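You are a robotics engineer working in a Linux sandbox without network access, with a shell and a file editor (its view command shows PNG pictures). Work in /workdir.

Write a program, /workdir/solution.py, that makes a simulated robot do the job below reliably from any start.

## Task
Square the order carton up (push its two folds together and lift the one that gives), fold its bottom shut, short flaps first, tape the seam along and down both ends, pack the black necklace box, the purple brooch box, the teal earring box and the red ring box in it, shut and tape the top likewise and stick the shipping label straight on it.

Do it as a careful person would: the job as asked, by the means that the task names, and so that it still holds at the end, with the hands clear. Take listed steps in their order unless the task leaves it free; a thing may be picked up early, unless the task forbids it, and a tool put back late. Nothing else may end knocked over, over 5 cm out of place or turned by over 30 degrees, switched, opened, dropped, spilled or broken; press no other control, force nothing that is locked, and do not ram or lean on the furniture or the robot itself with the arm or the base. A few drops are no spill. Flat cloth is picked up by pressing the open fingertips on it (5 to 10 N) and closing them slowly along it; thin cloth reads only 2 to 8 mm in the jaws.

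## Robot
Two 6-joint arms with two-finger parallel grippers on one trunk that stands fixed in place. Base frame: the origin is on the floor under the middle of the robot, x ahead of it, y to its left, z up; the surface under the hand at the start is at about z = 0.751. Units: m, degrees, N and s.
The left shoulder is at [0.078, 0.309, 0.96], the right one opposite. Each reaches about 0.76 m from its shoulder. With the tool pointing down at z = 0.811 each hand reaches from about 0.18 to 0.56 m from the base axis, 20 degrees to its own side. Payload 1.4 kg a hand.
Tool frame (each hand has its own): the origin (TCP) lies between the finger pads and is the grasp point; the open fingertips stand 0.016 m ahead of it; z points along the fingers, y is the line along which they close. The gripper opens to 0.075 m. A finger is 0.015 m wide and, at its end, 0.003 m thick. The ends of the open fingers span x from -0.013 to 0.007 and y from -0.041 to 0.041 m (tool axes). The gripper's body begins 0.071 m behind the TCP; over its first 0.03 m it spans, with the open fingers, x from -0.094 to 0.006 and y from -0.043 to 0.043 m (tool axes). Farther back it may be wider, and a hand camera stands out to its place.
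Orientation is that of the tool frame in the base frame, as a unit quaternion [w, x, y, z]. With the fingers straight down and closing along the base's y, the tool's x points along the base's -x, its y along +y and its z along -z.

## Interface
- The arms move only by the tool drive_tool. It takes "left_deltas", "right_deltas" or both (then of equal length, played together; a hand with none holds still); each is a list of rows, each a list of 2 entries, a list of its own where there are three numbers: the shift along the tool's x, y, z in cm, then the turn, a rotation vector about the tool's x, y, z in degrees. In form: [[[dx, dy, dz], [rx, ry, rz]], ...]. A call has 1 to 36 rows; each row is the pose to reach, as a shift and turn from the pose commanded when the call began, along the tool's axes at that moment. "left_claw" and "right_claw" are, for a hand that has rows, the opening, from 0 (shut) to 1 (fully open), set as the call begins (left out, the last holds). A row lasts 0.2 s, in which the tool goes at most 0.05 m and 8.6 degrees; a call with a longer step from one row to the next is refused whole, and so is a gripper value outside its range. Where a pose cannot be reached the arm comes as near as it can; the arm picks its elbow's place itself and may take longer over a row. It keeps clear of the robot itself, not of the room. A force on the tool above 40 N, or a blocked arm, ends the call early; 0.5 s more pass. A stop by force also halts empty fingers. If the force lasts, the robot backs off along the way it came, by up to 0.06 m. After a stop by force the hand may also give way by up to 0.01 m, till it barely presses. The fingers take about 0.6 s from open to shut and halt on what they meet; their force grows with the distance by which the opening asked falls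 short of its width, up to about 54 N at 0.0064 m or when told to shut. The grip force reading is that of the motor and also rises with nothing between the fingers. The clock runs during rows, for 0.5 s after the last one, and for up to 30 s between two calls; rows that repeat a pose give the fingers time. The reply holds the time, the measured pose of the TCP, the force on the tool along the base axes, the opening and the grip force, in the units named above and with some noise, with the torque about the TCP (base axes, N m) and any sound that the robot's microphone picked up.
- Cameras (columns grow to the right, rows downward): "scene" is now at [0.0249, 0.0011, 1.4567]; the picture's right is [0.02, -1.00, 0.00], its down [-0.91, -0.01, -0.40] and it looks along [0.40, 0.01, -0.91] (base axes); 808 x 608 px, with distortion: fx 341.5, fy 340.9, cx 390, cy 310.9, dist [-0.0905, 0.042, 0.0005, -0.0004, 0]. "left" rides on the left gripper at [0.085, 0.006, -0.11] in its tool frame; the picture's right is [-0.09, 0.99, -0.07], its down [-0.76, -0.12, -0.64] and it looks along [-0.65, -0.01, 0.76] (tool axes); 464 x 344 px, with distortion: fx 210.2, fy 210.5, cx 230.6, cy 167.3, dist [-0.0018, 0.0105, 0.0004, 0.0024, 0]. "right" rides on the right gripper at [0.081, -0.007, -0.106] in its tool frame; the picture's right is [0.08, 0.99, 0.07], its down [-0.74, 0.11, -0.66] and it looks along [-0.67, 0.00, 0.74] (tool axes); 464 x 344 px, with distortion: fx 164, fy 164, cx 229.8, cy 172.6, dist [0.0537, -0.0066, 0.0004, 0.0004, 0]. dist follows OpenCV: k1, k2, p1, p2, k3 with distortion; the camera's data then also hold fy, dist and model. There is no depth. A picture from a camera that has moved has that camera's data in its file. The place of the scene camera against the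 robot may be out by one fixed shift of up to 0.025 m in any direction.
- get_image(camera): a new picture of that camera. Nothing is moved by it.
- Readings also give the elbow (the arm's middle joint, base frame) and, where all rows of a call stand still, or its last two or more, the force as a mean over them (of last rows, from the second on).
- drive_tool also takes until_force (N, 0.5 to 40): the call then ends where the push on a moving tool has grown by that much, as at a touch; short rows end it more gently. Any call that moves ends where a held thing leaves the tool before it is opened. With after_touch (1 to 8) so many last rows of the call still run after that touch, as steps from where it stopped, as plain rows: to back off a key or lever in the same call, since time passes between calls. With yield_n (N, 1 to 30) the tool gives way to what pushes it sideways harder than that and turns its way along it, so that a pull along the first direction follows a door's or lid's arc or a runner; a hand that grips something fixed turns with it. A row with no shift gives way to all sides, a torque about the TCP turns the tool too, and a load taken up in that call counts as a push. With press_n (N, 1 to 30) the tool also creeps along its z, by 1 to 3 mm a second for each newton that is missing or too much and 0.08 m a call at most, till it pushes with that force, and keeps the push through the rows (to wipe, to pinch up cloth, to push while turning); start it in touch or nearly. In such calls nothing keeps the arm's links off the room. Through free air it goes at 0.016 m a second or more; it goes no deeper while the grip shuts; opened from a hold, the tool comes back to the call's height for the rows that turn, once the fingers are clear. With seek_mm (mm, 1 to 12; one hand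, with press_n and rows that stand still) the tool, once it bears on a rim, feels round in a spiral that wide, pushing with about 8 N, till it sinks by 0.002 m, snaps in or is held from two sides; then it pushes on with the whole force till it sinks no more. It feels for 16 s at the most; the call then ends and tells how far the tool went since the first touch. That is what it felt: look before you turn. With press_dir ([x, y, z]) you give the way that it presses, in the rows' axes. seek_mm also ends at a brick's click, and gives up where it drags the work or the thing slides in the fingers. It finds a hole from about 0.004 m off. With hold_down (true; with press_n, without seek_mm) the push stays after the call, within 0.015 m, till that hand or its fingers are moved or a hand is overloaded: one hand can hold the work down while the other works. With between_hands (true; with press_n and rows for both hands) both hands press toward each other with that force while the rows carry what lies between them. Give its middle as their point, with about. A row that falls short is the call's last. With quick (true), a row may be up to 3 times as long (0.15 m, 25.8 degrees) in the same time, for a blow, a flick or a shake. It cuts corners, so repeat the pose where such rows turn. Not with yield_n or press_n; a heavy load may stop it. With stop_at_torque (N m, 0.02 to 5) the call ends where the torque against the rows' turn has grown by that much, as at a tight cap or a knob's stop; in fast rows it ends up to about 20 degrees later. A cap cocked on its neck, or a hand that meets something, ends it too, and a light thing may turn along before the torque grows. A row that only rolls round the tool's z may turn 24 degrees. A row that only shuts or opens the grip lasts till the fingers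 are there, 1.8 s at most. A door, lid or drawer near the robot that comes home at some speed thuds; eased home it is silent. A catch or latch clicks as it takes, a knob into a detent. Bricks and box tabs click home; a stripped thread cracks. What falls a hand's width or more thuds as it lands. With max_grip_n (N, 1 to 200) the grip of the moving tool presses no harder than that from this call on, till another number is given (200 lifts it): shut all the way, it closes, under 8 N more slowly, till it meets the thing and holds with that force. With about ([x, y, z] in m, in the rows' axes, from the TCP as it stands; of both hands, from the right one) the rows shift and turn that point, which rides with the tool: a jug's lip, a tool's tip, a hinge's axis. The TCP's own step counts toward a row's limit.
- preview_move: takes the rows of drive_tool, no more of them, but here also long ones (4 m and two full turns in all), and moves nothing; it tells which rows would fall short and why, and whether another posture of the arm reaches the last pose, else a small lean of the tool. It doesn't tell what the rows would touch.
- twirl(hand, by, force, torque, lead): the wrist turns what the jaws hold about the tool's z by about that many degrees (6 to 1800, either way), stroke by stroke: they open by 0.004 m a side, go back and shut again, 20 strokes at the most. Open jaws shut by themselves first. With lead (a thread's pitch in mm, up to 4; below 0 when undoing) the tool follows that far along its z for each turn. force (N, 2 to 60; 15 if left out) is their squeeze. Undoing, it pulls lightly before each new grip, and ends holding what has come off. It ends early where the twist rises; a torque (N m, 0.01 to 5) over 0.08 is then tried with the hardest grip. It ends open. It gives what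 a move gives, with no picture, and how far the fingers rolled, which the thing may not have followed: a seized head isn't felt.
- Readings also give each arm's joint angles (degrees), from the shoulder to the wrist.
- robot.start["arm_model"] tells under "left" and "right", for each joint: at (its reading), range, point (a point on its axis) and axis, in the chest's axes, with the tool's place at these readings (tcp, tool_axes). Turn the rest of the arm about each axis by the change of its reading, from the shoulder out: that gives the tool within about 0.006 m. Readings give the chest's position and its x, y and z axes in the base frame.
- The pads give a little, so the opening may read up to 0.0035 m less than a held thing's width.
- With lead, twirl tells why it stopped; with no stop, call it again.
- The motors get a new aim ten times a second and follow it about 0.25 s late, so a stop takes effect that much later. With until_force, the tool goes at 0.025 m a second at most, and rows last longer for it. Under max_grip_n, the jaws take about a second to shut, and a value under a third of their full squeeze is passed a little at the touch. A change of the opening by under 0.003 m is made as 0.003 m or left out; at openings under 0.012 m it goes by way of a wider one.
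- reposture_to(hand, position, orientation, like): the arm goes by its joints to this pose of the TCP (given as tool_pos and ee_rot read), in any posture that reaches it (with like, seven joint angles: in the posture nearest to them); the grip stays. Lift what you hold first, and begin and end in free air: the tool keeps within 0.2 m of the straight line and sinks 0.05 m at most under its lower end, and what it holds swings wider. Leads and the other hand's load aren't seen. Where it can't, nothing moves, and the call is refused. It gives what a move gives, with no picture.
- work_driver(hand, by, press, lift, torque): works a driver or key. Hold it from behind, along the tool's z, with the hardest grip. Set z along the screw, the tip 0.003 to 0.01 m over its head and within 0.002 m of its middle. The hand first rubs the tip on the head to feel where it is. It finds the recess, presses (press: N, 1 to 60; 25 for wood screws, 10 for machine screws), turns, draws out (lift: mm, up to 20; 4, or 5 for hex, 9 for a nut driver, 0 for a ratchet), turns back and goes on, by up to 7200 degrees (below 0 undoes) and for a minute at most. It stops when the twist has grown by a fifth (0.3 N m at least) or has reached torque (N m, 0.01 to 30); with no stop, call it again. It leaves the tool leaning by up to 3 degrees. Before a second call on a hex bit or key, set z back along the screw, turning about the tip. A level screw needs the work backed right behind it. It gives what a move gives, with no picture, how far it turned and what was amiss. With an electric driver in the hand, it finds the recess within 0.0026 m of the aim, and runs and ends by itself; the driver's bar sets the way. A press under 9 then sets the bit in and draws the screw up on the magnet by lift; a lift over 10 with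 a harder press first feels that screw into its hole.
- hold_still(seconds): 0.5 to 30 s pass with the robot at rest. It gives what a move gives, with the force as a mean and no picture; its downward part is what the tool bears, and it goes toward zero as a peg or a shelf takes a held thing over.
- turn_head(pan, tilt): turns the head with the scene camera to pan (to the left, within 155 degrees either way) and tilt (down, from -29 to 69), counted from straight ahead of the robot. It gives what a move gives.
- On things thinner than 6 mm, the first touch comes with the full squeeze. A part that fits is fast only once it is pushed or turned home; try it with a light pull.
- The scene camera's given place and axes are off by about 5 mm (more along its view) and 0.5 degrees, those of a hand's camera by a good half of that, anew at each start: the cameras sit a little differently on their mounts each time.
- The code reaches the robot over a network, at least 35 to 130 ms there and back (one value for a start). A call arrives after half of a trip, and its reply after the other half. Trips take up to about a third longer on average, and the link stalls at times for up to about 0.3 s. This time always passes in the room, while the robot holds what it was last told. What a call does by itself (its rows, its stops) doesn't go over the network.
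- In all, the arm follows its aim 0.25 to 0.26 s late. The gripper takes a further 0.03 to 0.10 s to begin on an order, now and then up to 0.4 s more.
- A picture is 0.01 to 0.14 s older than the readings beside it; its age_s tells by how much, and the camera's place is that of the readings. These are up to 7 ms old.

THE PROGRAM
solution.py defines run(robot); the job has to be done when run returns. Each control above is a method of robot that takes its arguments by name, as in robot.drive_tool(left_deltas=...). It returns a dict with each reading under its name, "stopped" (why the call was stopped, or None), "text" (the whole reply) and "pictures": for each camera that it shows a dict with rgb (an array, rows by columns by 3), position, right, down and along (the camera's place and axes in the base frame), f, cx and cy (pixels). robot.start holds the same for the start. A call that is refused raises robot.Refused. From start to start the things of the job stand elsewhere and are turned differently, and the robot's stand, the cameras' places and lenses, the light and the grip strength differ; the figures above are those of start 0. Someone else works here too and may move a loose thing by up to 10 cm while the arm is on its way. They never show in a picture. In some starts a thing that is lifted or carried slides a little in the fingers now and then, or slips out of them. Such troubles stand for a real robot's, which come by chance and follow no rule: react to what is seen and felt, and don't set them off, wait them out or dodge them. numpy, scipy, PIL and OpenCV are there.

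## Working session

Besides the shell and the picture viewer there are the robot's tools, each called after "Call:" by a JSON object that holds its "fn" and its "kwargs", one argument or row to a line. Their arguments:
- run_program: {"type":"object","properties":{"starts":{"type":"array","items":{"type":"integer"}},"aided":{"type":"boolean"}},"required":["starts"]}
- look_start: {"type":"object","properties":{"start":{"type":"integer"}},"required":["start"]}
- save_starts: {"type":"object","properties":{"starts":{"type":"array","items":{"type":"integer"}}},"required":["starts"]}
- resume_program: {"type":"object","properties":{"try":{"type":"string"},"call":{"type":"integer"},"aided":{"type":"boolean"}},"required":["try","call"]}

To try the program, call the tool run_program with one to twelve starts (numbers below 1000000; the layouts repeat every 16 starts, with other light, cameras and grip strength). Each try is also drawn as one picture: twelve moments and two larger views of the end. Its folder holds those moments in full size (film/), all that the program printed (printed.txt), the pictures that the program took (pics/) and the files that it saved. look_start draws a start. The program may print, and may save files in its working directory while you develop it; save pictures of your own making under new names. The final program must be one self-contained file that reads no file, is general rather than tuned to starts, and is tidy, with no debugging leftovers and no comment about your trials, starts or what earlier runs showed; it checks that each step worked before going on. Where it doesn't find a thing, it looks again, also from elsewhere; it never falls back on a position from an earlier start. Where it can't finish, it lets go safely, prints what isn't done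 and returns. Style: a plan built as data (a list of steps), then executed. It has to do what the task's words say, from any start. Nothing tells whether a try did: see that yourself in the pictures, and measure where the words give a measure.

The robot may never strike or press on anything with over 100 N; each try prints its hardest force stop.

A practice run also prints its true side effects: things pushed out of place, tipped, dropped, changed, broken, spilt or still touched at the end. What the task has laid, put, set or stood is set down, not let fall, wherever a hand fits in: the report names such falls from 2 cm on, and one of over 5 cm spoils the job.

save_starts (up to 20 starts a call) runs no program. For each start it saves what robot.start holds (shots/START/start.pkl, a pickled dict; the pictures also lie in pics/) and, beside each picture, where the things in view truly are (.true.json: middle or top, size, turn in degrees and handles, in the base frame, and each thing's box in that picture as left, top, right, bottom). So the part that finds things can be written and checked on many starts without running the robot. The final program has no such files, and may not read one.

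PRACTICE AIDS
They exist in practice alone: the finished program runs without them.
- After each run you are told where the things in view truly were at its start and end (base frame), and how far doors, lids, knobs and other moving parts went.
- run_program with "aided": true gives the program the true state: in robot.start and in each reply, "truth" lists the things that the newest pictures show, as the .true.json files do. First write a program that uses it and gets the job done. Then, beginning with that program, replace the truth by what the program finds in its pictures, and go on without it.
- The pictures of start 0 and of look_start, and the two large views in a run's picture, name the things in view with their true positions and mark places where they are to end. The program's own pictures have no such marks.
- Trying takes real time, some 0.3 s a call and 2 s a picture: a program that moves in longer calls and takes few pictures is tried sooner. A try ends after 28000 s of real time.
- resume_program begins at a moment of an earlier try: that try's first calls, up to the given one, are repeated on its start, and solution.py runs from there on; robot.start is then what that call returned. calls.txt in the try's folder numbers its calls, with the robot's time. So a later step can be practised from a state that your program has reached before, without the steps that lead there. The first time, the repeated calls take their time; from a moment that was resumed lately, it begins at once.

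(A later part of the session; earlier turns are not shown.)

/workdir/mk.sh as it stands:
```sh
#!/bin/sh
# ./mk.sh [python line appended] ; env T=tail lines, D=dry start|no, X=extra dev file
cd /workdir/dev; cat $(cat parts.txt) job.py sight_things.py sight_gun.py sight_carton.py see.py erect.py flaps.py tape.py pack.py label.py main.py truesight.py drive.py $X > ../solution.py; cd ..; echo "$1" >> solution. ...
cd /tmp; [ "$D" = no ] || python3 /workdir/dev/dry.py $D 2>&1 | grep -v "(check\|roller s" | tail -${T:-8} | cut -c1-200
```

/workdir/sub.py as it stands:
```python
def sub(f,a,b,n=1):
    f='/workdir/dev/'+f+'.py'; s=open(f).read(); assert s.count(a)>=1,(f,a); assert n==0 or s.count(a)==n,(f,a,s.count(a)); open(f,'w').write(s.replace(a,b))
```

```bash
cd /workdir && cat dev/main.py && cat dev/job.py && cat dev/exp43.py && cat dev/drive.py
```

```text
# ---------------------------------------------------------------- the plan


def place_carton(job, usual):
    """Bring the standing carton to its usual place, or as far round the right shoulder from there as it takes to be free."""
    shoulder, c = job.arm["right"].kin.base * LEVEL, see_carton(job)
    places = {swing: shoulder + turn(Z, swing) @ (usual - shoulder) + swing * Z for swing in range(-12, 25, 2)}
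    shift_carton(job, places[min(places, key=lambda swing: job.crowding(c.moved(*places[swing]), want=0.04) + abs(swing) / 40)])


# Each step is a list of actions, which pass over what is done already, and the test that it has worked.
Step = namedtuple("Step", "what actions worked")
TAPING = [partial(right_gun, until=is_gun_handy), fold_long_flaps, take_gun, tape_seam, put_gun_back]
PLAN = [
    Step("find the things", [look_around], knows_all_things),
    Step("square the carton up", [make_room, place_flat_carton, open_carton, stand_carton_up, square_carton], is_square),
    Step("shut and tape its bottom",
         [partial(fold_short_flaps, usual=TUCKING), partial(place_carton, usual=FOR_THE_BOTTOM), *TAPING], is_taped),
    Step("turn it over", [turn_carton_over], is_turned_over),
    *(Step(f"pack the {name}",
           [partial(place_carton, usual=FOR_PACKING), partial(take_out_fallen_box, name=name), partial(pack_box, name=name)],
           partial(is_packed, name=name)) for name in BOXES),
    Step("shut and tape its top",
         [partial(place_carton, usual=FOR_THE_TOP), partial(fold_short_flaps, usual=BENDING), trap_short_flaps, *TAPING], is_taped),
    Step("stick the shipping label on it", [take_label, stick_label], is_labelled),
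    Step("leave the tape gun as it lay", [look_again, partial(right_gun, until=is_gun_home)], is_gun_home),
]
TRIES = 5


def let_go(job):
    """After trouble: take the hands off everything and set down what they still hold."""
    room, mishaps = job.room, (Trouble, job.rig.robot.Refused)
    job.rig.take(job.rig.robot.hold_still(seconds=0.5))
    for hand in ("right", "left"):
        arm = job.arm[hand]
        if arm.gap < 0.008 and room.carried.get(hand, "label") != "label":
            job.fallen.add(room.carried[hand])
            room.drop(hand)
        if job.is_parked(hand):
            continue
        with suppress(*mishaps):
            job.bear(**{hand: NONE})
            if hand not in room.carried:
                job.jaws(hand, arm.gap + 0.015, max_grip_n=200)
        with suppress(*mishaps):
            arm.at, up = TIP, raised(arm.aim, 0.05)
            job.rig.swing({hand: up if arm.margin(up) > 0 else arm.want + LIFT}, step=0.02)
    for hand, name in list(room.carried.items()):
        if name == "gun":
            put_gun_back(job)
        elif name in BOXES:
            set_box_down(job, hand)
    with suppress(*mishaps):
        job.park("right")
    job.park()


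def attempt(job, step):
    """Do a step. After trouble, let go, look how things stand and go on from there."""
    job.troubles = []
    while len(job.troubles) < TRIES:
        try:
            if job.troubles:
                let_go(job)
                look_again(job)
                if step.worked(job):
                    return True
            for action in step.actions:
                action(job)
            check(step.worked(job), "the pictures do not show it done")
            return True
        except (Trouble, job.rig.robot.Refused) as trouble:
            job.troubles.append(str(trouble))
    return False


def run(robot):
    job = Job(robot)
    for k, step in enumerate(PLAN):
        if not attempt(job, step):
            with suppress(Trouble, robot.Refused):
                let_go(job)
            print(f"Given up, because {job.troubles[-1]}. Not done: {'; '.join(later.what for later in PLAN[k:])}.")
            return
    print("The order is packed, taped and labelled.")


# ---------------------------------------------------------------- the job's state and common moves

DOWN = frame(-Z, x=-X)
PARK = {"left": np.array([25.0, 0, 95, 70, 0, 0]), "right": np.array([-45.0, 0, 95, 70, 0, 0])}
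LIFT = np.array([0.0, -9, 0, 9, 0, 0])

# The carton's places (x, y, yaw) at which both arms have the most reach to spare.
FOR_SQUARING, FOR_THE_BOTTOM = (0.395, -0.165, -96), (0.42, -0.195, -49)
FOR_PACKING, FOR_THE_TOP = (0.415, -0.32, -83), (0.458, -0.21, -48)


def bearing(v):
    return math.degrees(math.atan2(v[1], v[0]))


def other_hand(hand):
    return HANDS[1 - HANDS.index(hand)]


def raised(pose, by):
    return pose[0] + by * Z, pose[1]


def backed(pose, by):
    return pose[0] - by * pose[1][:, 2], pose[1]


def leaning(way, pitch):
    """Axes of a hand that points down and, by some degrees, along a level direction."""
    return turn(cross(way, Z), pitch) @ frame(-Z, x=-way)


def touch(point, toward, R, gap=0.0):
    """The pose in which the fingertips' foremost corner in a direction lies at a point."""
    n = np.tanh(8 * toward @ R)
    return point - R @ [0.0075 * n[0] - 0.0005, (gap / 2 + 0.003) * n[1], TIP[2]], R


class Job:
    """The robot, what it knows of the room, and the moves that all steps share."""

    def __init__(self, robot):
        self.rig = Rig(robot)
        self.arm = self.rig.arm
        self.room = Room(self.rig, 0.75)
        self.view = self.tints = self.carton = self.gun_home = self.gun_colours = self.held = self.hold = None
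        self.things, self.troubles, self.fallen, self.strip_unfinished = {}, [], set(), False

    def move(self, goals, **options):
        """Straight moves, given as poses by hand or as a list of such."""
        if isinstance(goals, list):
            goals = {h: [g[h] for g in goals] for h in goals[0]}
        push = {h: self.arm[h].push for h in goals}
        stopped = self.rig.line(goals, **options)
        if stopped and "left the tool" in stopped and not any(len(self.room.load[h]) for h in goals):
            push.update(options.get("push", {}))
            goals, push = ({h: v[-1] if isinstance(v, list) else v for h, v in by_hand.items()} for by_hand in (goals, push))
            stopped = self.rig.line(goals, **{**options, "push": push})
        check(not stopped, f"a move was stopped ({stopped})")

    def go(self, hand, goal, gap=None):
        self.room.go(hand, goal, None if gap is None else gap / FULL_GAP)

    def jaws(self, hands, gap, **options):
        self.rig.grip({h: gap / FULL_GAP for h in ([hands] if isinstance(hands, str) else hands)}, **options)

    def pinch(self, *hands):
        self.jaws(hands, 0)
        check(all(self.arm[h].gap > 0.001 for h in hands), "a flap is not between the fingers")

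    def bear(self, **forces):
        """Change what the hands push with, where they are."""
        self.move({h: self.arm[h].aim for h in forces}, rest=2, push=forces)

    def is_parked(self, hand):
        return np.abs(self.arm[hand].want - PARK[hand]).max() < 3

    def park(self, *hands):
        for hand in hands or HANDS:
            if not self.is_parked(hand):
                self.go(hand, PARK[hand])

    def look(self, camera="scene"):
        """A picture in which the arms are left out."""
        self.view = self.rig.look(camera)
        self.view.cover(np.vstack([self.room.balls(hand, arm.bent) for hand, arm in self.arm.items()]))
        return self.view

    def heard(self, sound):
        return sound in self.rig.reply["text"].partition("heard")[2].partition("\n")[0]

    def expect(self, carton):
        self.carton = carton
        self.room.things["carton"] = carton.blocks()
        return carton

    def note(self, name, thing):
        self.things[name] = thing
        self.room.things[name] = thing.blocks()
        return thing

    def crowding(self, thing, name="carton", want=0.03):
        """How near a thing would come to the others: 0 with room to spare, 4 in touch."""
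        shell = filled(thing.blocks(), 0.04)
        return 4 * max(0, 1 - self.room.space(np.vstack([shell, shell + (thing.p - shell) * LEVEL / 2]), name).min() / want) ** 2

def run(robot):
    job, at = resumed(robot, *RESUME)
    sw = job.rig.swing; job.gun_colours = gun_colours(job.look(), job.things["gun"])
    def short(g, *a, **k):
        if sys._getframe(1).f_code.co_name == 'turn_gun_upright':
            sw({'right': g['right'][:FR[0]]}, **k); job.rig.line({'right': [job.arm['right'].aim, raised(backed(job.arm['right'].aim, 0.07), 0.02)]}, step=0.04, claws={'right': 0.6}); job.jaws('right', 0); raise Trouble('dropped')
        return sw(g, *a, **k)
    job.rig.swing = short
    try:
        while FR:
            log('>> DROP', FR[0])
            try: take_gun(job); tape_seam(job)
            except Trouble as e: log('TROUBLE', e)
            FR.pop(0)
            for _ in range(2):
                try: let_go(job); look_again(job); right_gun(job, is_gun_handy); break
                except Trouble as e: log('TROUBLE', e); print('TROUBLE', e, _N[0])
            else: break
    except Exception as e:
        import traceback; print(traceback.format_exc()[-600:])
    job.rig.swing(both(np.array([-100., -20, 60, 0, 0, 0]))); bye(job.rig)

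def enc(v):
    if isinstance(v, (Block, Carton, Gun)): return ('$', type(v).__name__, v.__dict__)
    return {k: enc(w) for k, w in v.items()} if isinstance(v, dict) else v
def dec(v):
    if isinstance(v, tuple) and len(v) == 3 and isinstance(v[0], str) and v[0] == '$':
        o = object.__new__(globals()[v[1]]); o.__dict__.update(v[2]); return o
    return {k: dec(w) for k, w in v.items()} if isinstance(v, dict) else v
def mark(job, name, at=None):
    checkpoint(job.rig, name, z0=job.room.level, at=at, job=enc({k: v for k, v in job.__dict__.items() if k not in ('rig', 'arm', 'room', 'view')}), room={k: v for k, v in job.room.__dict__.items() if k != 'rig'})
def resumed(robot, run, n, base=None):
    g, ex = restore(robot, run, n, base); job = Job(g.robot); job.rig = g; job.arm = g.arm
    if 'job' not in ex: furnish(job, ex['z0'], ex['points']); return job, (0, 1)
    job.__dict__.update(dec(ex['job'])); job.room = Room(g, ex['z0']); job.room.__dict__.update(ex['room'])
    job.troubles = []
    if 'boxes' in job.__dict__: job.things = dict(job.__dict__.pop('boxes'), gun=job.__dict__.pop('gun'))
    return job, ex['at']
WATCH = {}
def watch(job):
    play = job.rig.play
    def low(k, v):
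        if v < WATCH.get(k, (9e9,))[0]:
            f = sys._getframe(2)
            while f.f_code.co_name in ('line', 'swing', 'move', 'go', 'bear', 'park', 'roll', 'lay', 'lift', 'carry', 'fold'): f = f.f_back
            WATCH[k] = v, f.f_lineno
    def watched(paths, *a, **k):
        room = job.room; n = max(map(len, paths.values()))
        for i in range(n - 1, -1, -2):
            q = {h: paths[h][min(i, len(paths[h]) - 1)] if h in paths else job.arm[h].want for h in HANDS}; balls = {h: room.balls(h, q[h]) for h in HANDS}
            low('arms', 1000 * min(room.between(link_balls(job.arm[h].kin, q[h]), balls[other_hand(h)]) for h in HANDS))
            for h in paths:
                A = job.arm[h]; low(h[0] + 'm', 2.5 * A.margin(A.true_pose(q[h], 0))); b = balls[h]
                for name, t in room.things.items():
                    if name not in ('carton', 'table') and distances(A.true_pose(q[h], 0)[0][None], np.array(t))[0] > 0.012: low(h[0] + '>' + name[:5], 1000 * (distances(b[:, :3], np.array(t)) - b[:, 3]).min())
        return play(paths, *a, **k)
    job.rig.play = watched
def watched(limit=9):
    s = ' '.join('%s%.0f@%d' % (k, v / (2.5 if k[1:] == 'm' else 1), n) for k, (v, n) in WATCH.items() if v < limit); WATCH.clear(); return s
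class Enough(Exception): pass
def drive(job, at=(0, 0), until=(99, 0)):
    import traceback
    def wrap(k, i, action):
        name = getattr(action, 'func', action).__name__
        def wrapped(job):
            if i is not None and not job.troubles:
                if (k, i) < at: return
                if (k, i) >= until: raise Enough
            t = time.process_time(); log('>>', k, '-' if i is None else i, name)
            try:
                if (k, i) in FORCE: FORCE.pop((k, i))(job)
                r = (job.park() or True) if i is None and is_dry(job) else action(job)
            except (Trouble, job.rig.robot.Refused) as e:
                tb = traceback.extract_tb(e.__traceback__); log('TROUBLE', name, e, [f.lineno for f in tb][1:3], tb[1].line[:90]); print('TROUBLE', k, name, e, '#%d' % _N[0]) if _LOG else None
                if _LOG: job.rig.look('scene')
                raise
            if w := watched(): log('   WATCH', w)
            if r is not None and not r: log('   NO'); print('NO', k, name)
            if i is not None: mark(job, '%s %.1f s' % (name, time.process_time() - t), (k, i + 1))
            return r
        return wrapped
    plain = {n: globals()[n] for n in ('let_go', 'look_again')}
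    with suppress(Enough):
        for k, step in list(enumerate(PLAN))[at[0]:]:
            globals().update({n: wrap(k, None, f) for n, f in plain.items()})
            if not attempt(job, Step(step.what, [wrap(k, i, a) for i, a in enumerate(step.actions)], wrap(k, None, step.worked))):
                with suppress(Trouble, job.rig.robot.Refused): let_go(job)
                print('GIVEN UP', k); return
        log('ALL DONE'); print('ALL DONE') if _LOG else None
def run(robot):
    if hasattr(type(robot), 'DRY') and not RESUME:
        n = int(sys.argv[1]) % 16 if len(sys.argv) > 1 else 3; job, at = resumed(robot, (60 + n // 8, 16 + n), 42); at = (1, 0)
    elif RESUME: job, at = resumed(robot, *RESUME)
    else: job, at = Job(Counted(robot)), (0, 0); note_truth(robot.start)
    if is_dry(job): watch(job); go_dry(); globals().update(TRIES=1)
    try: drive(job, AT or at, UNTIL)
    except Exception as e:
        import traceback; log(traceback.format_exc()); print('CRASH', repr(e)[:200], [(f.name, f.lineno) for f in traceback.extract_tb(e.__traceback__)][4:])
    if BYE: job.rig.swing(both(np.array([-100., -20, 60, 0, 0, 0]))); bye(job.rig)
def fail(job): raise Trouble('forced')
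RESUME, AT, UNTIL, FORCE, BYE = None, None, (99, 0), {}, False
```

```bash
cd /workdir && cat dev/sight_gun.py && cat dev/see.py && grep -n "class Gun" -A32 dev/room.py
```

```text
def circle(radius, z, n=90):
    """Points round the z axis; given several radii, rows of points along spokes."""
    a = np.linspace(0, 2 * math.pi, n, endpoint=False)
    x, y = np.multiply.outer(np.cos(a), radius), np.multiply.outer(np.sin(a), radius)
    return np.stack([x, y, np.full(x.shape, z)], -1)


def hub_contrast(view, gun, shifts=NONE):
    """How much of the way round its hub the picture turns from red to yellow, for a gun shifted in many ways."""
    spokes = view.project(gun.at(circle(np.array([0.031, 0.04]), Gun.HUB[2], 30) + np.reshape(shifts, (-1, 1, 1, 3))))
    change = sample(view.planes @ np.float32([0, 1, -0.6]), spokes.reshape(-1, 60, 2)).reshape(-1, 30, 2) @ [1, -1]
    shown = view.shows(spokes).all(2)
    return np.sum(np.tanh(change / 0.3) * shown, 1) / np.maximum(shown.sum(1), 8)


def fit_hub(view, model, x, spread, reaches=(0.004, 0.003)):
    """Move a model gun onto the dark groove round its hub. Returns it and how far the groove is from round."""
    red = cv2.GaussianBlur(view.rgb[..., 0].astype(np.float32), (0, 0), 0.7)
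    for reach in reaches:
        spokes = view.project(model(x).at(circle(Gun.GROOVE + np.linspace(-reach, reach, 61), Gun.HUB[2], 180)))
        spokes = spokes[view.shows(spokes).all(1)]
        if len(spokes) < 30:
            return model(x), 1.0
        light = sample(red, spokes)
        dark = np.maximum(1e-3, (0.6 * np.minimum(light[:, 0], light[:, -1]) + 0.4 * light.min(1))[:, None] - light)
        rays = view.rays((spokes * dark[..., None]).sum(1) / dark.sum(1)[:, None])

        def misses(x):
            gun = model(x)
            eye, d = (view.p - gun.at(Gun.HUB)) @ gun.R, rays @ gun.R
            return np.linalg.norm(eye - d * (eye[2] / d[:, 2:]), axis=1) - Gun.GROOVE

        x = least_squares(lambda y: np.r_[misses(y) / 0.0001, 0.3 * y / spread], x, x_scale=spread, loss="soft_l1").x
    return model(x), np.median(np.abs(misses(x)))


def find_gun(view, centre, reach):
    """The gun on the table: its hub gives the place, its handle and its black roller the way it lies."""
    def way(gun):
        roller = view.project(gun.at(Gun.ROLLER + circle(0.006, Gun.HUB[2], 8)))
        dark = view.shows(roller) * np.clip(4.8 - sample(view.planes, roller[None])[0] @ [1, 1, 0], 0, 0.6)
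        return np.sum(agreement(view, gun.handle().blocks(), marks) - 0.3) / 40 + dark.mean()

    steps, gun = np.arange(-reach, reach, 0.004), Gun(centre + Gun.HEIGHT / 2 * Z, np.eye(3))
    shifts = np.array(list(product(steps, steps, [0])))
    scores = hub_contrast(view, gun, shifts) * view.shows(view.project(gun.at(Gun.HUB + shifts)))
    gun, _ = fit_hub(view, gun.shifted(shifts[scores.argmax()]).shifted, NONE, np.array([0.003, 0.003, 1]))
    marks = edge_marks(gun.handle().blocks(), 0.006)
    return scores.max(), max((gun.shifted([0, 0, yaw]) for yaw in range(360)), key=way)


def gun_spots():
    """Spots all over the gun: where each lies, the way it looks, and whether it is red (0), yellow (1) or black (2)."""
    parts = [(circle(r, Gun.HUB[2], n), Z, r > Gun.GROOVE) for r, n in ((0.014, 6), (0.029, 14), (0.041, 18), (0.052, 22))]
    parts.append((circle(0.048, -Gun.HUB[2], 30)[2:14], -Z, 1))
    for z in (-0.021, -0.007, 0.007, 0.021):
        parts += [(circle(Gun.RADIUS, z, 24), circle(1, 0, 24), 1), (Gun.ROLLER + circle(0.008, np.sign(z) * 0.027, 3), np.sign(z) * Z, 2)]
    for y, z, face in ((0.01, 0.008, Y), (0.01, -0.008, Y), (0.005, 0.015, Z), (-0.005, 0.015, Z)):
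        parts += [(Gun.HANDLE + side * np.linspace([-0.06, y, z], [0.06, y, z], 10), side * face, 0) for side in (1, -1)]
    rows = np.vstack([np.c_[points, 0 * points + face, np.full(len(points), colour)] for points, face, colour in parts])
    return rows[:, :3], rows[:, 3:6], rows[:, 6].astype(int)


SPOTS, SPOT_FACES, SPOT_COLOURS = gun_spots()


def facing(view, gun):
    return np.clip(3 * SPOT_FACES @ (unit(view.p - gun.p) @ gun.R), 0, 1)


def gun_colours(view, gun):
    seen = sample(view.planes, view.project(gun.at(SPOTS))[None])[0]
    return np.array([np.median(seen[(SPOT_COLOURS == k) & (SPOT_FACES[:, 2] > 0)], 0) for k in range(3)])


def find_fallen_gun(view, centre, reach, colours, screens):
    """The gun on its plate, on its hub or on its rim: its spots have their own colours rather than the table's."""
    def unlike(colour):
        return np.linalg.norm((view.planes - colour) * [0.2, 1, 0.6], axis=2) + 0.02

    def score(gun, shifts=NONE[None]):
        return likely[(SPOT_COLOURS, *view.cells(view.project(gun.at(SPOTS) + shifts[:, None])))] @ facing(view, gun) / 100

    def refine(gun):
        gun = gun.shifted(tune(lambda x: 100 - 50 * score(gun.shifted(x))[0], NONE, [0.006, 0.006, 7])[0])
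        share, handle = fit_edges(view, gun.handle().shifted, [0.003, 0.003, 2], (3, 2, 2))
        return score(gun)[0] + 0.3 * share, Gun(handle.p - handle.R @ Gun.HANDLE, handle.R)

    table = np.minimum(unlike(np.log(cv2.medianBlur(view.rgb, 101) + 12.0) @ MIX.T), 0.35)
    screened = hidden(view.p, view.on_level(np.indices(table.shape[::-1]).T, centre[2]).reshape(-1, 3), screens).reshape(table.shape)
    likely = view.free * ~screened * np.clip([3 * (table - own) / (table + own) for own in map(unlike, colours)], -0.6, 1)
    shifts, found = np.array(list(product(*[np.arange(-reach, reach, 0.012)] * 2, [0]))), []
    for R in (turn(Z, yaw) @ rest for rest in Gun.RESTS for yaw in range(0, 360, 15)):
        scores = score(resting_gun(centre, R), shifts)
        found.append((scores.max(), resting_gun(centre + shifts[scores.argmax()], R)))
    return best(refine(gun) for _, gun in sorted(found, key=lambda f: -f[0])[:8])


# ---------------------------------------------------------------- looking

EYE = np.array([0.083, 0, -0.108])


def look_down_on(job, hand, spot):
    """A hand's picture of a spot from above."""
    arm, blocks = job.arm[hand], job.room.blocks()

    def cost(q):
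        p, R = pose = arm.true_pose(q, 0)
        sight = spot - p - R @ EYE
        return (2 * job.room.squeeze({hand: pose}, FULL_GAP, blocks, 0.04) + np.sum((sight / 0.1 + 3.3 * Z) ** 2)
                + np.sum(((unit(sight) @ R - turn(Y, -18) @ Z) / 0.15) ** 2))

    job.go(hand, arm.true_pose(tune(cost, arm.USUAL, [35, 20, 25, 30, 25, 50], 12, 40)[0], 0), FULL_GAP)
    job.rig.grip({hand: arm.claw})
    view = job.look(hand)
    job.park(hand)
    return view


def see(job, name, find, enough, near, camera="scene"):
    """Find a thing with a camera; failing that, with the free hands out of the way, and then with their cameras."""
    def views():
        yield job.look(camera)
        for hand in free:
            job.park(hand)
        yield job.look()
        for hand in free:
            with suppress(Trouble):
                yield look_down_on(job, hand, near * LEVEL + job.room.level * Z)

    free = [h for h in HANDS[::1 if near[1] > 0 else -1] if h not in job.room.carried and not job.arm[h].push.any()]
    for view in views():
        score, thing = find(view)
        note_seen(job, name, score, thing, view)
        if score > enough:
            return thing
    raise Trouble(f"the {name} is not to be seen")


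def see_carton(job):
    """The carton as it should be by now; failing that, as it was last seen."""
    def find(view):
        found = find_carton(view, job.carton, job.tints)
        return found if found[0] > 0.5 and not job.troubles else best([found, find_carton(view, job.things["carton"], job.tints)])

    job.expect(job.note("carton", see(job, "carton", find, 0.42, job.carton.p)))
    follow_the_rest(job)
    return job.carton


def follow_the_rest(job):
    """Keep track of the boxes and the gun as far as the last picture shows them."""
    floor = job.room.level * Z
    for name, thing in job.things.items():
        if name in BOXES and name in job.room.things:
            score, box = find_box(job.view, name, thing.size, thing.p * LEVEL + floor, 0.11)
            if score > 2 and np.linalg.norm(box.p - thing.p) > 0.01:
                note_seen(job, name, score, box, job.view, True)
                job.note(name, box)
    if "gun" in job.room.things:
        score, gun = find_gun(job.view, job.things["gun"].p * LEVEL + floor, 0.11)
        if score > 0.85 and np.linalg.norm(gun.p - job.things["gun"].p) > 0.01:
            note_seen(job, "tape gun", score, gun, job.view, True)
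            note_gun(job, gun)


def check_unmoved(job):
    """With the hands near it, the carton should still be where it was."""
    there, carton = find_carton(job.look(), job.carton, job.tints)
    here, _ = fit_edges(job.view, job.carton.shifted, [0.002, 0.002, 1, 1] + [0.5] * 4, (2, 2))
    note_seen(job, "carton", there, carton, job.view, 'here %.2f gulf %.0f' % (here, 1000 * gulf(carton.place, job.carton.place)))
    check(gulf(carton.place, job.carton.place) < 0.01 or there < here + 0.06, "the carton has been moved")


def note_gun(job, gun):
    """If the gun has been moved while it lay on the table, the place where it belongs has moved with it."""
    home, last = job.gun_home, job.things.get("gun")
    if home is None:
        job.gun_home, job.gun_colours = gun, gun_colours(job.view, gun)
    elif "gun" not in job.fallen and np.linalg.norm(gun.p - last.p) > 0.03:
        job.gun_home = Gun(home.p + gun.p - last.p, gun.R @ last.R.T @ home.R)
    return job.note("gun", gun)


def see_gun(job, camera="scene"):
    def find(view):
        if "gun" not in job.fallen or camera in HANDS:
            return find_gun(view, near * LEVEL + floor, reach)
        score, gun = find_fallen_gun(view, near * LEVEL + floor, reach, job.gun_colours, job.carton.blocks())
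        return score + 0.2, gun

    near, reach = (job.things["gun"].p, 0.16) if "gun" in job.room.things else (WORK - 0.42 * Y, 0.32)
    floor = job.room.level * Z
    return note_gun(job, see(job, "tape gun", find, 0.75, near, camera))


def see_box(job, name, camera="scene"):
    """A box near where it was; failing that, on any face and anywhere but among the machines."""
    def find(view):
        score, found = find_box(view, name, size, near, reach)
        if score < 1.8:
            score, found = best(find_box(view, name, BOXES[name] @ order, WORK + floor, 0.4) for order in np.array([[X, Y, Z], [X, Z, Y]]))
        back, feeder = (distances(found.p[None], np.array(job.room.things[machine]))[0] for machine in ("back", "feeder"))
        return score * (back > 0.075 and feeder > 0.012), found

    box, floor = job.things.get(name), job.room.level * Z
    near, size, reach = (box.p - box.size[2] / 2 * Z, box.size, 0.12) if box else (WORK + 0.1 * Y + floor, BOXES[name], 0.3)
    return job.note(name, see(job, name, find, 1.7, near, camera))


def see_label(job):
    near = WORK + [0.12, 0.06, job.room.level + FEEDER[2]]
    label = job.note("label", see(job, "label", lambda view: find_label(view, near, 0.28, range(-54, 55, 6)), 1.8, near))
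    job.note("feeder", Block(label.p + label.R @ [0.026, 0, -FEEDER[2] / 2], label.R, FEEDER))
    return label


def check_gun_held(job):
    check(job.arm["right"].gap > 0.015, "the tape gun is not in the hand")


def see_held_gun(job):
    """The gun's place in the right hand's axes; where the picture is not clear, as it was before."""
    check_gun_held(job)
    view = job.rig.look("right")
    p, R = view.tool

    def model(x):
        S = R @ GUN_GRASP[1].T
        return Gun(p + S @ (x[:3] - GUN_GRASP[0]), S @ turn(Y, x[3]))

    def fit(z):
        shifts = np.outer(np.arange(-0.018, 0.019, 0.002), X) + z * Z
        x = np.r_[shifts[hub_contrast(view, model(np.zeros(4)), shifts).argmax()], 0]
        return fit_hub(view, model, x, np.array([0.01, 0.004, 0.015, 6]), (0.006, 0.004, 0.003))

    gun, miss = min(map(fit, (-0.03, -0.015, -0.005, 0.005, 0.015)), key=lambda found: found[1])
    log('  held', np.round(1000 * ((gun.p - p) @ R @ GUN_GRASP[1].T + GUN_GRASP[0]), 1), rotvec(GUN_GRASP[1] @ R.T @ gun.R), '%.3f mm' % (1000 * miss), '%.2f' % hub_contrast(view, gun)[0])
    if miss < 0.00015:
        job.held = Gun((gun.p - p) @ R, R.T @ gun.R)
    return job.held


def see_held_label(job, way):
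    """The label in the left hand, which should point a certain way."""
    p, R = job.arm["left"].pose
    for _ in range(2):
        share, label = find_held_label(job.rig.look("scene"), p + R @ TIP, way)
        note_seen(job, "label", share, label, job.view, 'droop %.0f' % math.degrees(math.asin(-label.R[2, 0])))
        if share > 0.3:
            return label
    raise Trouble("the label is not in the hand")


def look_around(job):
    """Learn the arms' and cameras' errors, and find the table and all things on it."""
    views, points = survey(job.rig)
    job.room = room = Room(job.rig, table_height(points))
    room.things["back"] = [backdrop(points)]
    job.expect(job.note("carton", see(job, "flat carton", lambda view: find_flat_carton(view, room.level), 0.42, WORK - 0.2 * Y)))
    job.tints = tints(views[-1], job.carton)
    see_label(job)
    see_gun(job)
    for name in BOXES:
        see_box(job, name)
    job.park()


def knows_all_things(job):
    return all(name in job.things for name in BOXES)


def look_again(job):
    if knows_all_things(job):
        see_carton(job)
        see_gun(job)
320:class Gun:
321-    """The tape gun. Its origin is the middle of the roll; x runs from the handle to the nose, z to the hub."""
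322-
323-    ROLLER, TEETH, HANDLE = np.array([0.1025, -0.0585, 0]), np.array([0.093, -0.033, 0]), np.array([-0.125, -0.025, 0])
324-    HUB, GROOVE, RADIUS, HEIGHT = np.array([0, 0, 0.025]), 0.035, 0.056, 0.058
325-    RESTS = [np.eye(3), turn(X, 180)] + [turn(X, 90) @ turn(Z, spin) for spin in (7, 158, -126)]
326-
327-    def __init__(self, p, R):
328-        self.p, self.R = p, R
329-
330-    def shifted(self, x):
331-        return Gun(self.p + [x[0], x[1], 0], turn(Z, x[2]) @ self.R)
332-
333-    def at(self, local):
334-        return self.p + local @ self.R.T
335-
336-    def handle(self):
337-        return Block(self.at(self.HANDLE), self.R, [0.127, 0.02, 0.031])
338-
339-    def blocks(self):
340-        return np.array([block(self.at(self.HANDLE), self.R, [0.135, 0.024, 0.04]),
341-                         block(self.at([0.072, -0.035, 0]), self.R @ turn(Z, -38), [0.1, 0.034, 0.058])]
342-                        + [block(self.p, self.R @ turn(Z, a), [0.105, 0.052, 0.058]) for a in (0, 45, 90, 135)])
343-
344-
345-def resting_gun(spot, R):
346-    """The gun with the middle of its roll over a spot of the table."""
347-    return Gun(spot + (Gun.HEIGHT / 2 * abs(R[2, 2]) + Gun.RADIUS * np.hypot(*R[:2, 2])) * Z, R)
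```

```bash
cd /workdir && cat gl && ./gl DROP 60 | grep -v "tune \| r 0.9" | cut -c1-190; ls runs | tail -3
```

```text
#!/bin/sh
d=$(ls -d /workdir/runs/* | tail -1); grep "DROP\|route\|TROUBLE\|SEE tape gun\|nudge\|gun\[\|stopped\|leant" $d/log.txt | sed -n "/${1:-DROP}/,\$p" | awk '/^#|^PIC/ && !/stopped|leant/ {match($0,/gun\[[^ ]* y[-0-9]*( t[-0-9]*)?/); last=$1 " " substr($0,RSTART,RLENGTH); next} {if (last) print last; last=""; print}' | sed 's/ ERR.*//; s/  */ /g; s/SEE tape gun//' | grep -v "TROUBLE dropped" | cut -c1-150 | head -${2:-70}
>> DROP 5
#148 gun[0.473,-0.493,0.843] y106 t90
#152 gun[0.473,-0.492,0.843] y106 t90
  s 1.27 [464 -476] y104 D mid[469 -493 844]
 nudge [0 28 -2] 0.0
#162 gun[0.526,-0.486,0.843] y93 t90
  s 1.22 [519 -470] y90 D mid[519 -487 844]
 nudge [5 25 -17] 0.0
#166 gun[0.579,-0.493,0.843] y77 t90
  s 1.15 [576 -478] y71 D mid[570 -494 844]
 nudge [5 33 -16] 0.0
#170 gun[0.625,-0.513,0.843] y56 t90
  s 0.89 [625 -502] y45 D mid[613 -514 844]
 nudge [2 42 -19] 0.0
#174 gun[0.668,-0.547,0.843] y58 t90
  s 0.90 [667 -535] y47 D mid[655 -547 844]
 nudge [-1 55 -4] 0.0
#178 gun[0.704,-0.581,0.785] y89 t0
  s 1.24 [687 -540] y90 A mid[695 -579 782]
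 nudge [-13 70 89] 55.8
TROUBLE the right arm is too short for a move
  s 1.24 [687 -541] y91 A mid[694 -579 782]
 nudge [-13 70 89] 56.2
TROUBLE the right arm is too short for a move
083_start54
084_start54
085_start54
```

```bash
cd /workdir && cat > /tmp/e.py <<'EOF'
from sub import sub
sub('tape', "[(gun.p + 0.035 * Z + out * hub, -hub) for out in (0.05, -0.04)]", "[(gun.p + out * hub + up * Z, -hub) for out, up in ((0.05, 0), (-0.015, 0.048), (-0.04, 0.048))]")
EOF
PYTHONPATH=. python3 /tmp/e.py; X=exp43.py D=no ./mk.sh "RESUME=((80,54),135); FR=[5,6,7,8,9,10,4,11]"
```

```text
(no output)
```

Call:
{"fn": "resume_program", "kwargs": {
  "try": "080_start54",
  "call": 135,
  "aided": true
}}

```text
start 54: the program ran to its end; ended at 651 s after 247 calls; force stops 0; side effects: none; picture: runs/086_start54/film.png
truly, at the start (base frame, m): order carton middle [0.485, -0.188, 0.757], turned -92.0 degrees; black necklace box middle [0.434, 0.191, 0.77], turned -97.0 degrees; order carton inside top [0.443, -0.186, 0.831], turned -92.0 degrees; purple brooch box middle [0.436, 0.056, 0.772], turned -122.0 degrees; teal earring box middle [0.528, 0.078, 0.771], turned -124.0 degrees; red ring box middle [0.557, 0.179, 0.776], turned -98.0 degrees; shipping label middle [0.682, 0.063, 0.831], turned -100.0 degrees; order carton front bottom flap middle [0.401, -0.185, 0.757], turned to 0.0 degrees (shut 90.0, open 0.0); order carton left bottom flap middle [0.406, -0.152, 0.763], turned to 0.0 degrees (shut 90.0, open 0.0); order carton back bottom flap middle [0.396, -0.33, 0.766], turned to 0.0 degrees (shut 90.0, open 0.0); order carton left wall middle [0.487, -0.155, 0.763], turned to 2.0 degrees (shut 90.0, open 0.0); order carton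 back wall middle [0.48, -0.333, 0.766], turned to 178.0 degrees (shut 90.0, open 0.0); order carton left top flap middle [0.567, -0.158, 0.763], turned to 0.0 degrees (shut 90.0, open 0.0); order carton front top flap middle [0.57, -0.191, 0.757], turned to 0.0 degrees (shut 90.0, open 0.0); order carton back top flap middle [0.564, -0.336, 0.766], turned to 0.0 degrees (shut 90.0, open 0.0); red tape gun middle [0.511, -0.512, 0.785], turned 21.0 degrees
truly, at the end (base frame, m): order carton middle [0.365, -0.173, 0.876], turned -27.0 degrees; black necklace box middle [0.434, 0.191, 0.77], turned -97.0 degrees; order carton inside top [0.399, -0.107, 0.918], turned -27.0 degrees; purple brooch box middle [0.436, 0.056, 0.772], turned -122.0 degrees; teal earring box middle [0.528, 0.078, 0.771], turned -124.0 degrees; red ring box middle [0.557, 0.179, 0.776], turned -98.0 degrees
truly, parts that move: order carton front bottom flap turns from 90 (shut) to 0 (open) degrees: 0 at the start, 0 to 90.3 on the way, 53 at the end; order carton left bottom flap turns from 90 (shut) to 0 (open) degrees: 0 at the start, 0 to 90 on the way, 89.5 at the end; order carton back bottom flap turns from 90 (shut) to 0 (open) degrees: 0 at the start, 0 to 90.3 on the way, 53 at the end; order carton left wall turns from 90 (shut) to 0 (open) degrees: 2 at the start, 2 to 87.3 on the way, 87.3 at the end; order carton back wall turns from 90 (shut) to 0 (open) degrees: 178 at the start, 92.7 to 178 on the way, 92.7 at the end; order carton left top flap turns from 90 (shut) to 0 (open) degrees: 0 at the start, 0 to 0 on the way, 0 at the end; order carton front top flap turns from 90 (shut) to 0 (open) degrees: 0 at the start, 0 to 1.4 on the way, 1 at the end; order carton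 back top flap turns from 90 (shut) to 0 (open) degrees: 0 at the start, 0 to 1.8 on the way, 1.5 at the end
```

```bash
cd /workdir && ./gl DROP 110 | grep -v "tune \| r 0.9" | cut -c1-120
```

```text
>> DROP 5
#149 gun[0.483,-0.495,0.843] y99 t90
#152 gun[0.482,-0.492,0.843] y99 t90
  s 1.37 [475 -476] y96 D mid[477 -493 844]
 nudge [-4 37 -4] 0.0
#162 gun[0.603,-0.464,0.785] y142 t0
  s 1.15 [563 -445] y142 A mid[598 -463 782]
 nudge [-16 53 -82] 0.5
#166 gun[0.552,-0.509,0.785] y97 t0
  s 1.23 [532 -471] y98 A mid[544 -508 782]
 nudge [-10 42 -27] 0.2
#170 gun[0.491,-0.506,0.785] y43 t0
  s 1.29 [508 -474] y44 A mid[485 -506 782]
>> DROP 6
#185 gun[0.447,-0.47,0.843] y92 t90
#187 gun[0.447,-0.469,0.843] y92 t90
  s 1.25 [443 -453] y88 D mid[442 -471 844]
 nudge [2 30 -29] 0.0
#194 gun[0.583,-0.45,0.785] y143 t0
  s 1.11 [542 -433] y143 A mid[578 -451 782]
 nudge [3 43 -49] 0.5
#198 gun[0.539,-0.491,0.785] y90 t0
  s 1.29 [524 -452] y91 A mid[531 -491 782]
 nudge [-11 36 -30] 0.1
#202 gun[0.481,-0.481,0.785] y37 t0
  s 1.31 [501 -450] y38 A mid[475 -480 782]
>> DROP 7
#216 gun[0.459,-0.428,0.843] y124 t90
  s 0.65 [477 -437] y131 E mid[502 -466 797]
  s 0.64 [477 -438] y131 E mid[502 -466 797]
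  r 0.84 [459 -339] y135 B mid[482 -372 782]
 nudge [0 25 0] 0.0
#231 gun[0.507,-0.461,0.805] y137 t90
  s 0.65 [472 -435] y138 C mid[501 -460 800]
  s 0.65 [472 -435] y138 C mid[501 -460 800]
  r 0.52 [506 -459] y133 D mid[518 -471 844]
  l 0.76 [474 -431] y136 C mid[502 -458 800]
 nudge [3 15 22] 0.0
#244 gun[0.589,-0.374,0.785] y118 t0
  s 0.88 [557 -344] y119 A mid[582 -375 782]
 nudge [-2 38 -30] 0.9
#248 gun[0.533,-0.394,0.785] y64 t0
  s 0.90 [537 -356] y65 A mid[526 -394 782]
>> DROP 8
#262 gun[0.424,-0.446,0.805] y146 t90
  s 0.81 [390 -424] y146 C mid[421 -446 800]
 nudge [3 26 22] 0.0
#271 gun[0.483,-0.372,0.785] y144 t0
  s 0.95 [443 -355] y144 A mid[479 -372 782]
 nudge [0 25 0] 0.0
#275 gun[0.445,-0.404,0.785] y93 t0
  s 1.20 [431 -367] y93 A mid[440 -405 782]
>> DROP 9
#288 gun[0.348,-0.48,0.95] y159 t86
TROUBLE a joint of the right arm would pass its end
#297 gun[0.516,-0.515,0.785] y33 t0
  s 0.96 [538 -485] y33 A
  s 0.96 [539 -485] y34 A
>> DROP 10
#312 gun[0.436,-0.405,0.956] y-28 t90
TROUBLE a joint of the right arm would pass its end
#321 gun[0.515,-0.516,0.785] y33 t0
  s 0.96 [536 -487] y34 A
  s 0.96 [536 -487] y35 A
>> DROP 4
#343 gun[0.571,-0.201,1.043] y159 t89
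TROUBLE no tape runs off the gun
#352 gun[0.516,-0.516,0.785] y32 t0
  s 0.96 [538 -487] y34 A
  s 0.96 [538 -487] y34 A
>> DROP 11
#367 gun[0.501,-0.38,0.954] y-26 t90
TROUBLE a joint of the right arm would pass its end
#376 gun[0.515,-0.514,0.785] y32 t0
  s 0.96 [538 -486] y33 A
  s 0.96 [538 -485] y33 A
```

```bash
cd /workdir && cat dev/parts.txt && grep -n "log(\|note_seen\|after_call\|after_look\|debug\|awk\b\|_i(" dev/{kin,rig,cam,calib,room,job,sight_things,sight_gun,sight_carton,see,erect,flaps,tape,pack,label,main}.py | cut -c1-170; wc -l dev/{kin,rig,cam,calib,room,job,sight_things,sight_gun,sight_carton,see,erect,flaps,tape,pack,label,main}.py | tail -1
```

```text
kin.py rig.py cam.py calib.py room.py dbg.py
dev/rig.py:158:        after_call(self, options, reply)
dev/rig.py:173:            after_call(self, {hand + "_deltas": 0}, self.reply)
dev/rig.py:175:            log("regain refused", e)
dev/rig.py:258:        after_look(self, view, reply)
dev/cam.py:30:        return np.log(self.smooth) @ MIX.T
dev/calib.py:91:    rig.debug = x[shared:].reshape(-1, 6), slope, at
dev/sight_gun.py:91:    table = np.minimum(unlike(np.log(cv2.medianBlur(view.rgb, 101) + 12.0) @ MIX.T), 0.35)
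dev/see.py:39:        note_seen(job, name, score, thing, view)
dev/see.py:63:                note_seen(job, name, score, box, job.view, True)
dev/see.py:68:            note_seen(job, "tape gun", score, gun, job.view, True)
dev/see.py:76:    note_seen(job, "carton", there, carton, job.view, 'here %.2f gulf %.0f' % (here, 1000 * gulf(carton.place, job.carton.place)))
dev/see.py:143:    log('  held', np.round(1000 * ((gun.p - p) @ R @ GUN_GRASP[1].T + GUN_GRASP[0]), 1), rotvec(GUN_GRASP[1] @ R.T @ gun.R), '%.3f mm' % (1000 * miss), '%.
dev/see.py:154:        note_seen(job, "label", share, label, job.view, 'droop %.0f' % math.degrees(math.asin(-label.R[2, 0])))
dev/erect.py:114:            log('   goal', c.place, goal)
dev/erect.py:133:        log('   push', hand, push, x, len(plans), '->', pushed(c.place, push)[0])
dev/erect.py:203:    log('   grasp', x)
dev/erect.py:249:        log('   square', x)
dev/flaps.py:37:        log('   by', how[0], int(how[1]), how[2], x, '%.1f' % _)
dev/tape.py:90:        log('   roller s %.0f c %.0f z %.0f tilt %.0f' % (1000 * d @ way, 1000 * d @ across, 1000 * d[2], math.degrees(math.atan2(-a[2], -a @ way))), 'F', 
dev/tape.py:182:    x, awk = tune(cost, [0, 25, 0], [20, 15, 50], 6, 20)
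dev/tape.py:183:    log('  nudge', _i(x), '%.1f' % awk)
dev/tape.py:199:    x, awk = tune(lambda x: sum(room.squeeze({"right": pose}, 0.045, others, snug=table) for pose in rolled(x)), [0, 0, 0, 5], [0.03, 0.03, 15, 6])
dev/tape.py:200:    log('  nudge B', np.round(x, 3), '%.1f' % awk)
dev/pack.py:125:    note_seen(job, name, score, box, view, np.hstack(grasp_to_pass(job, name, box, "right")))
  2661 total
```

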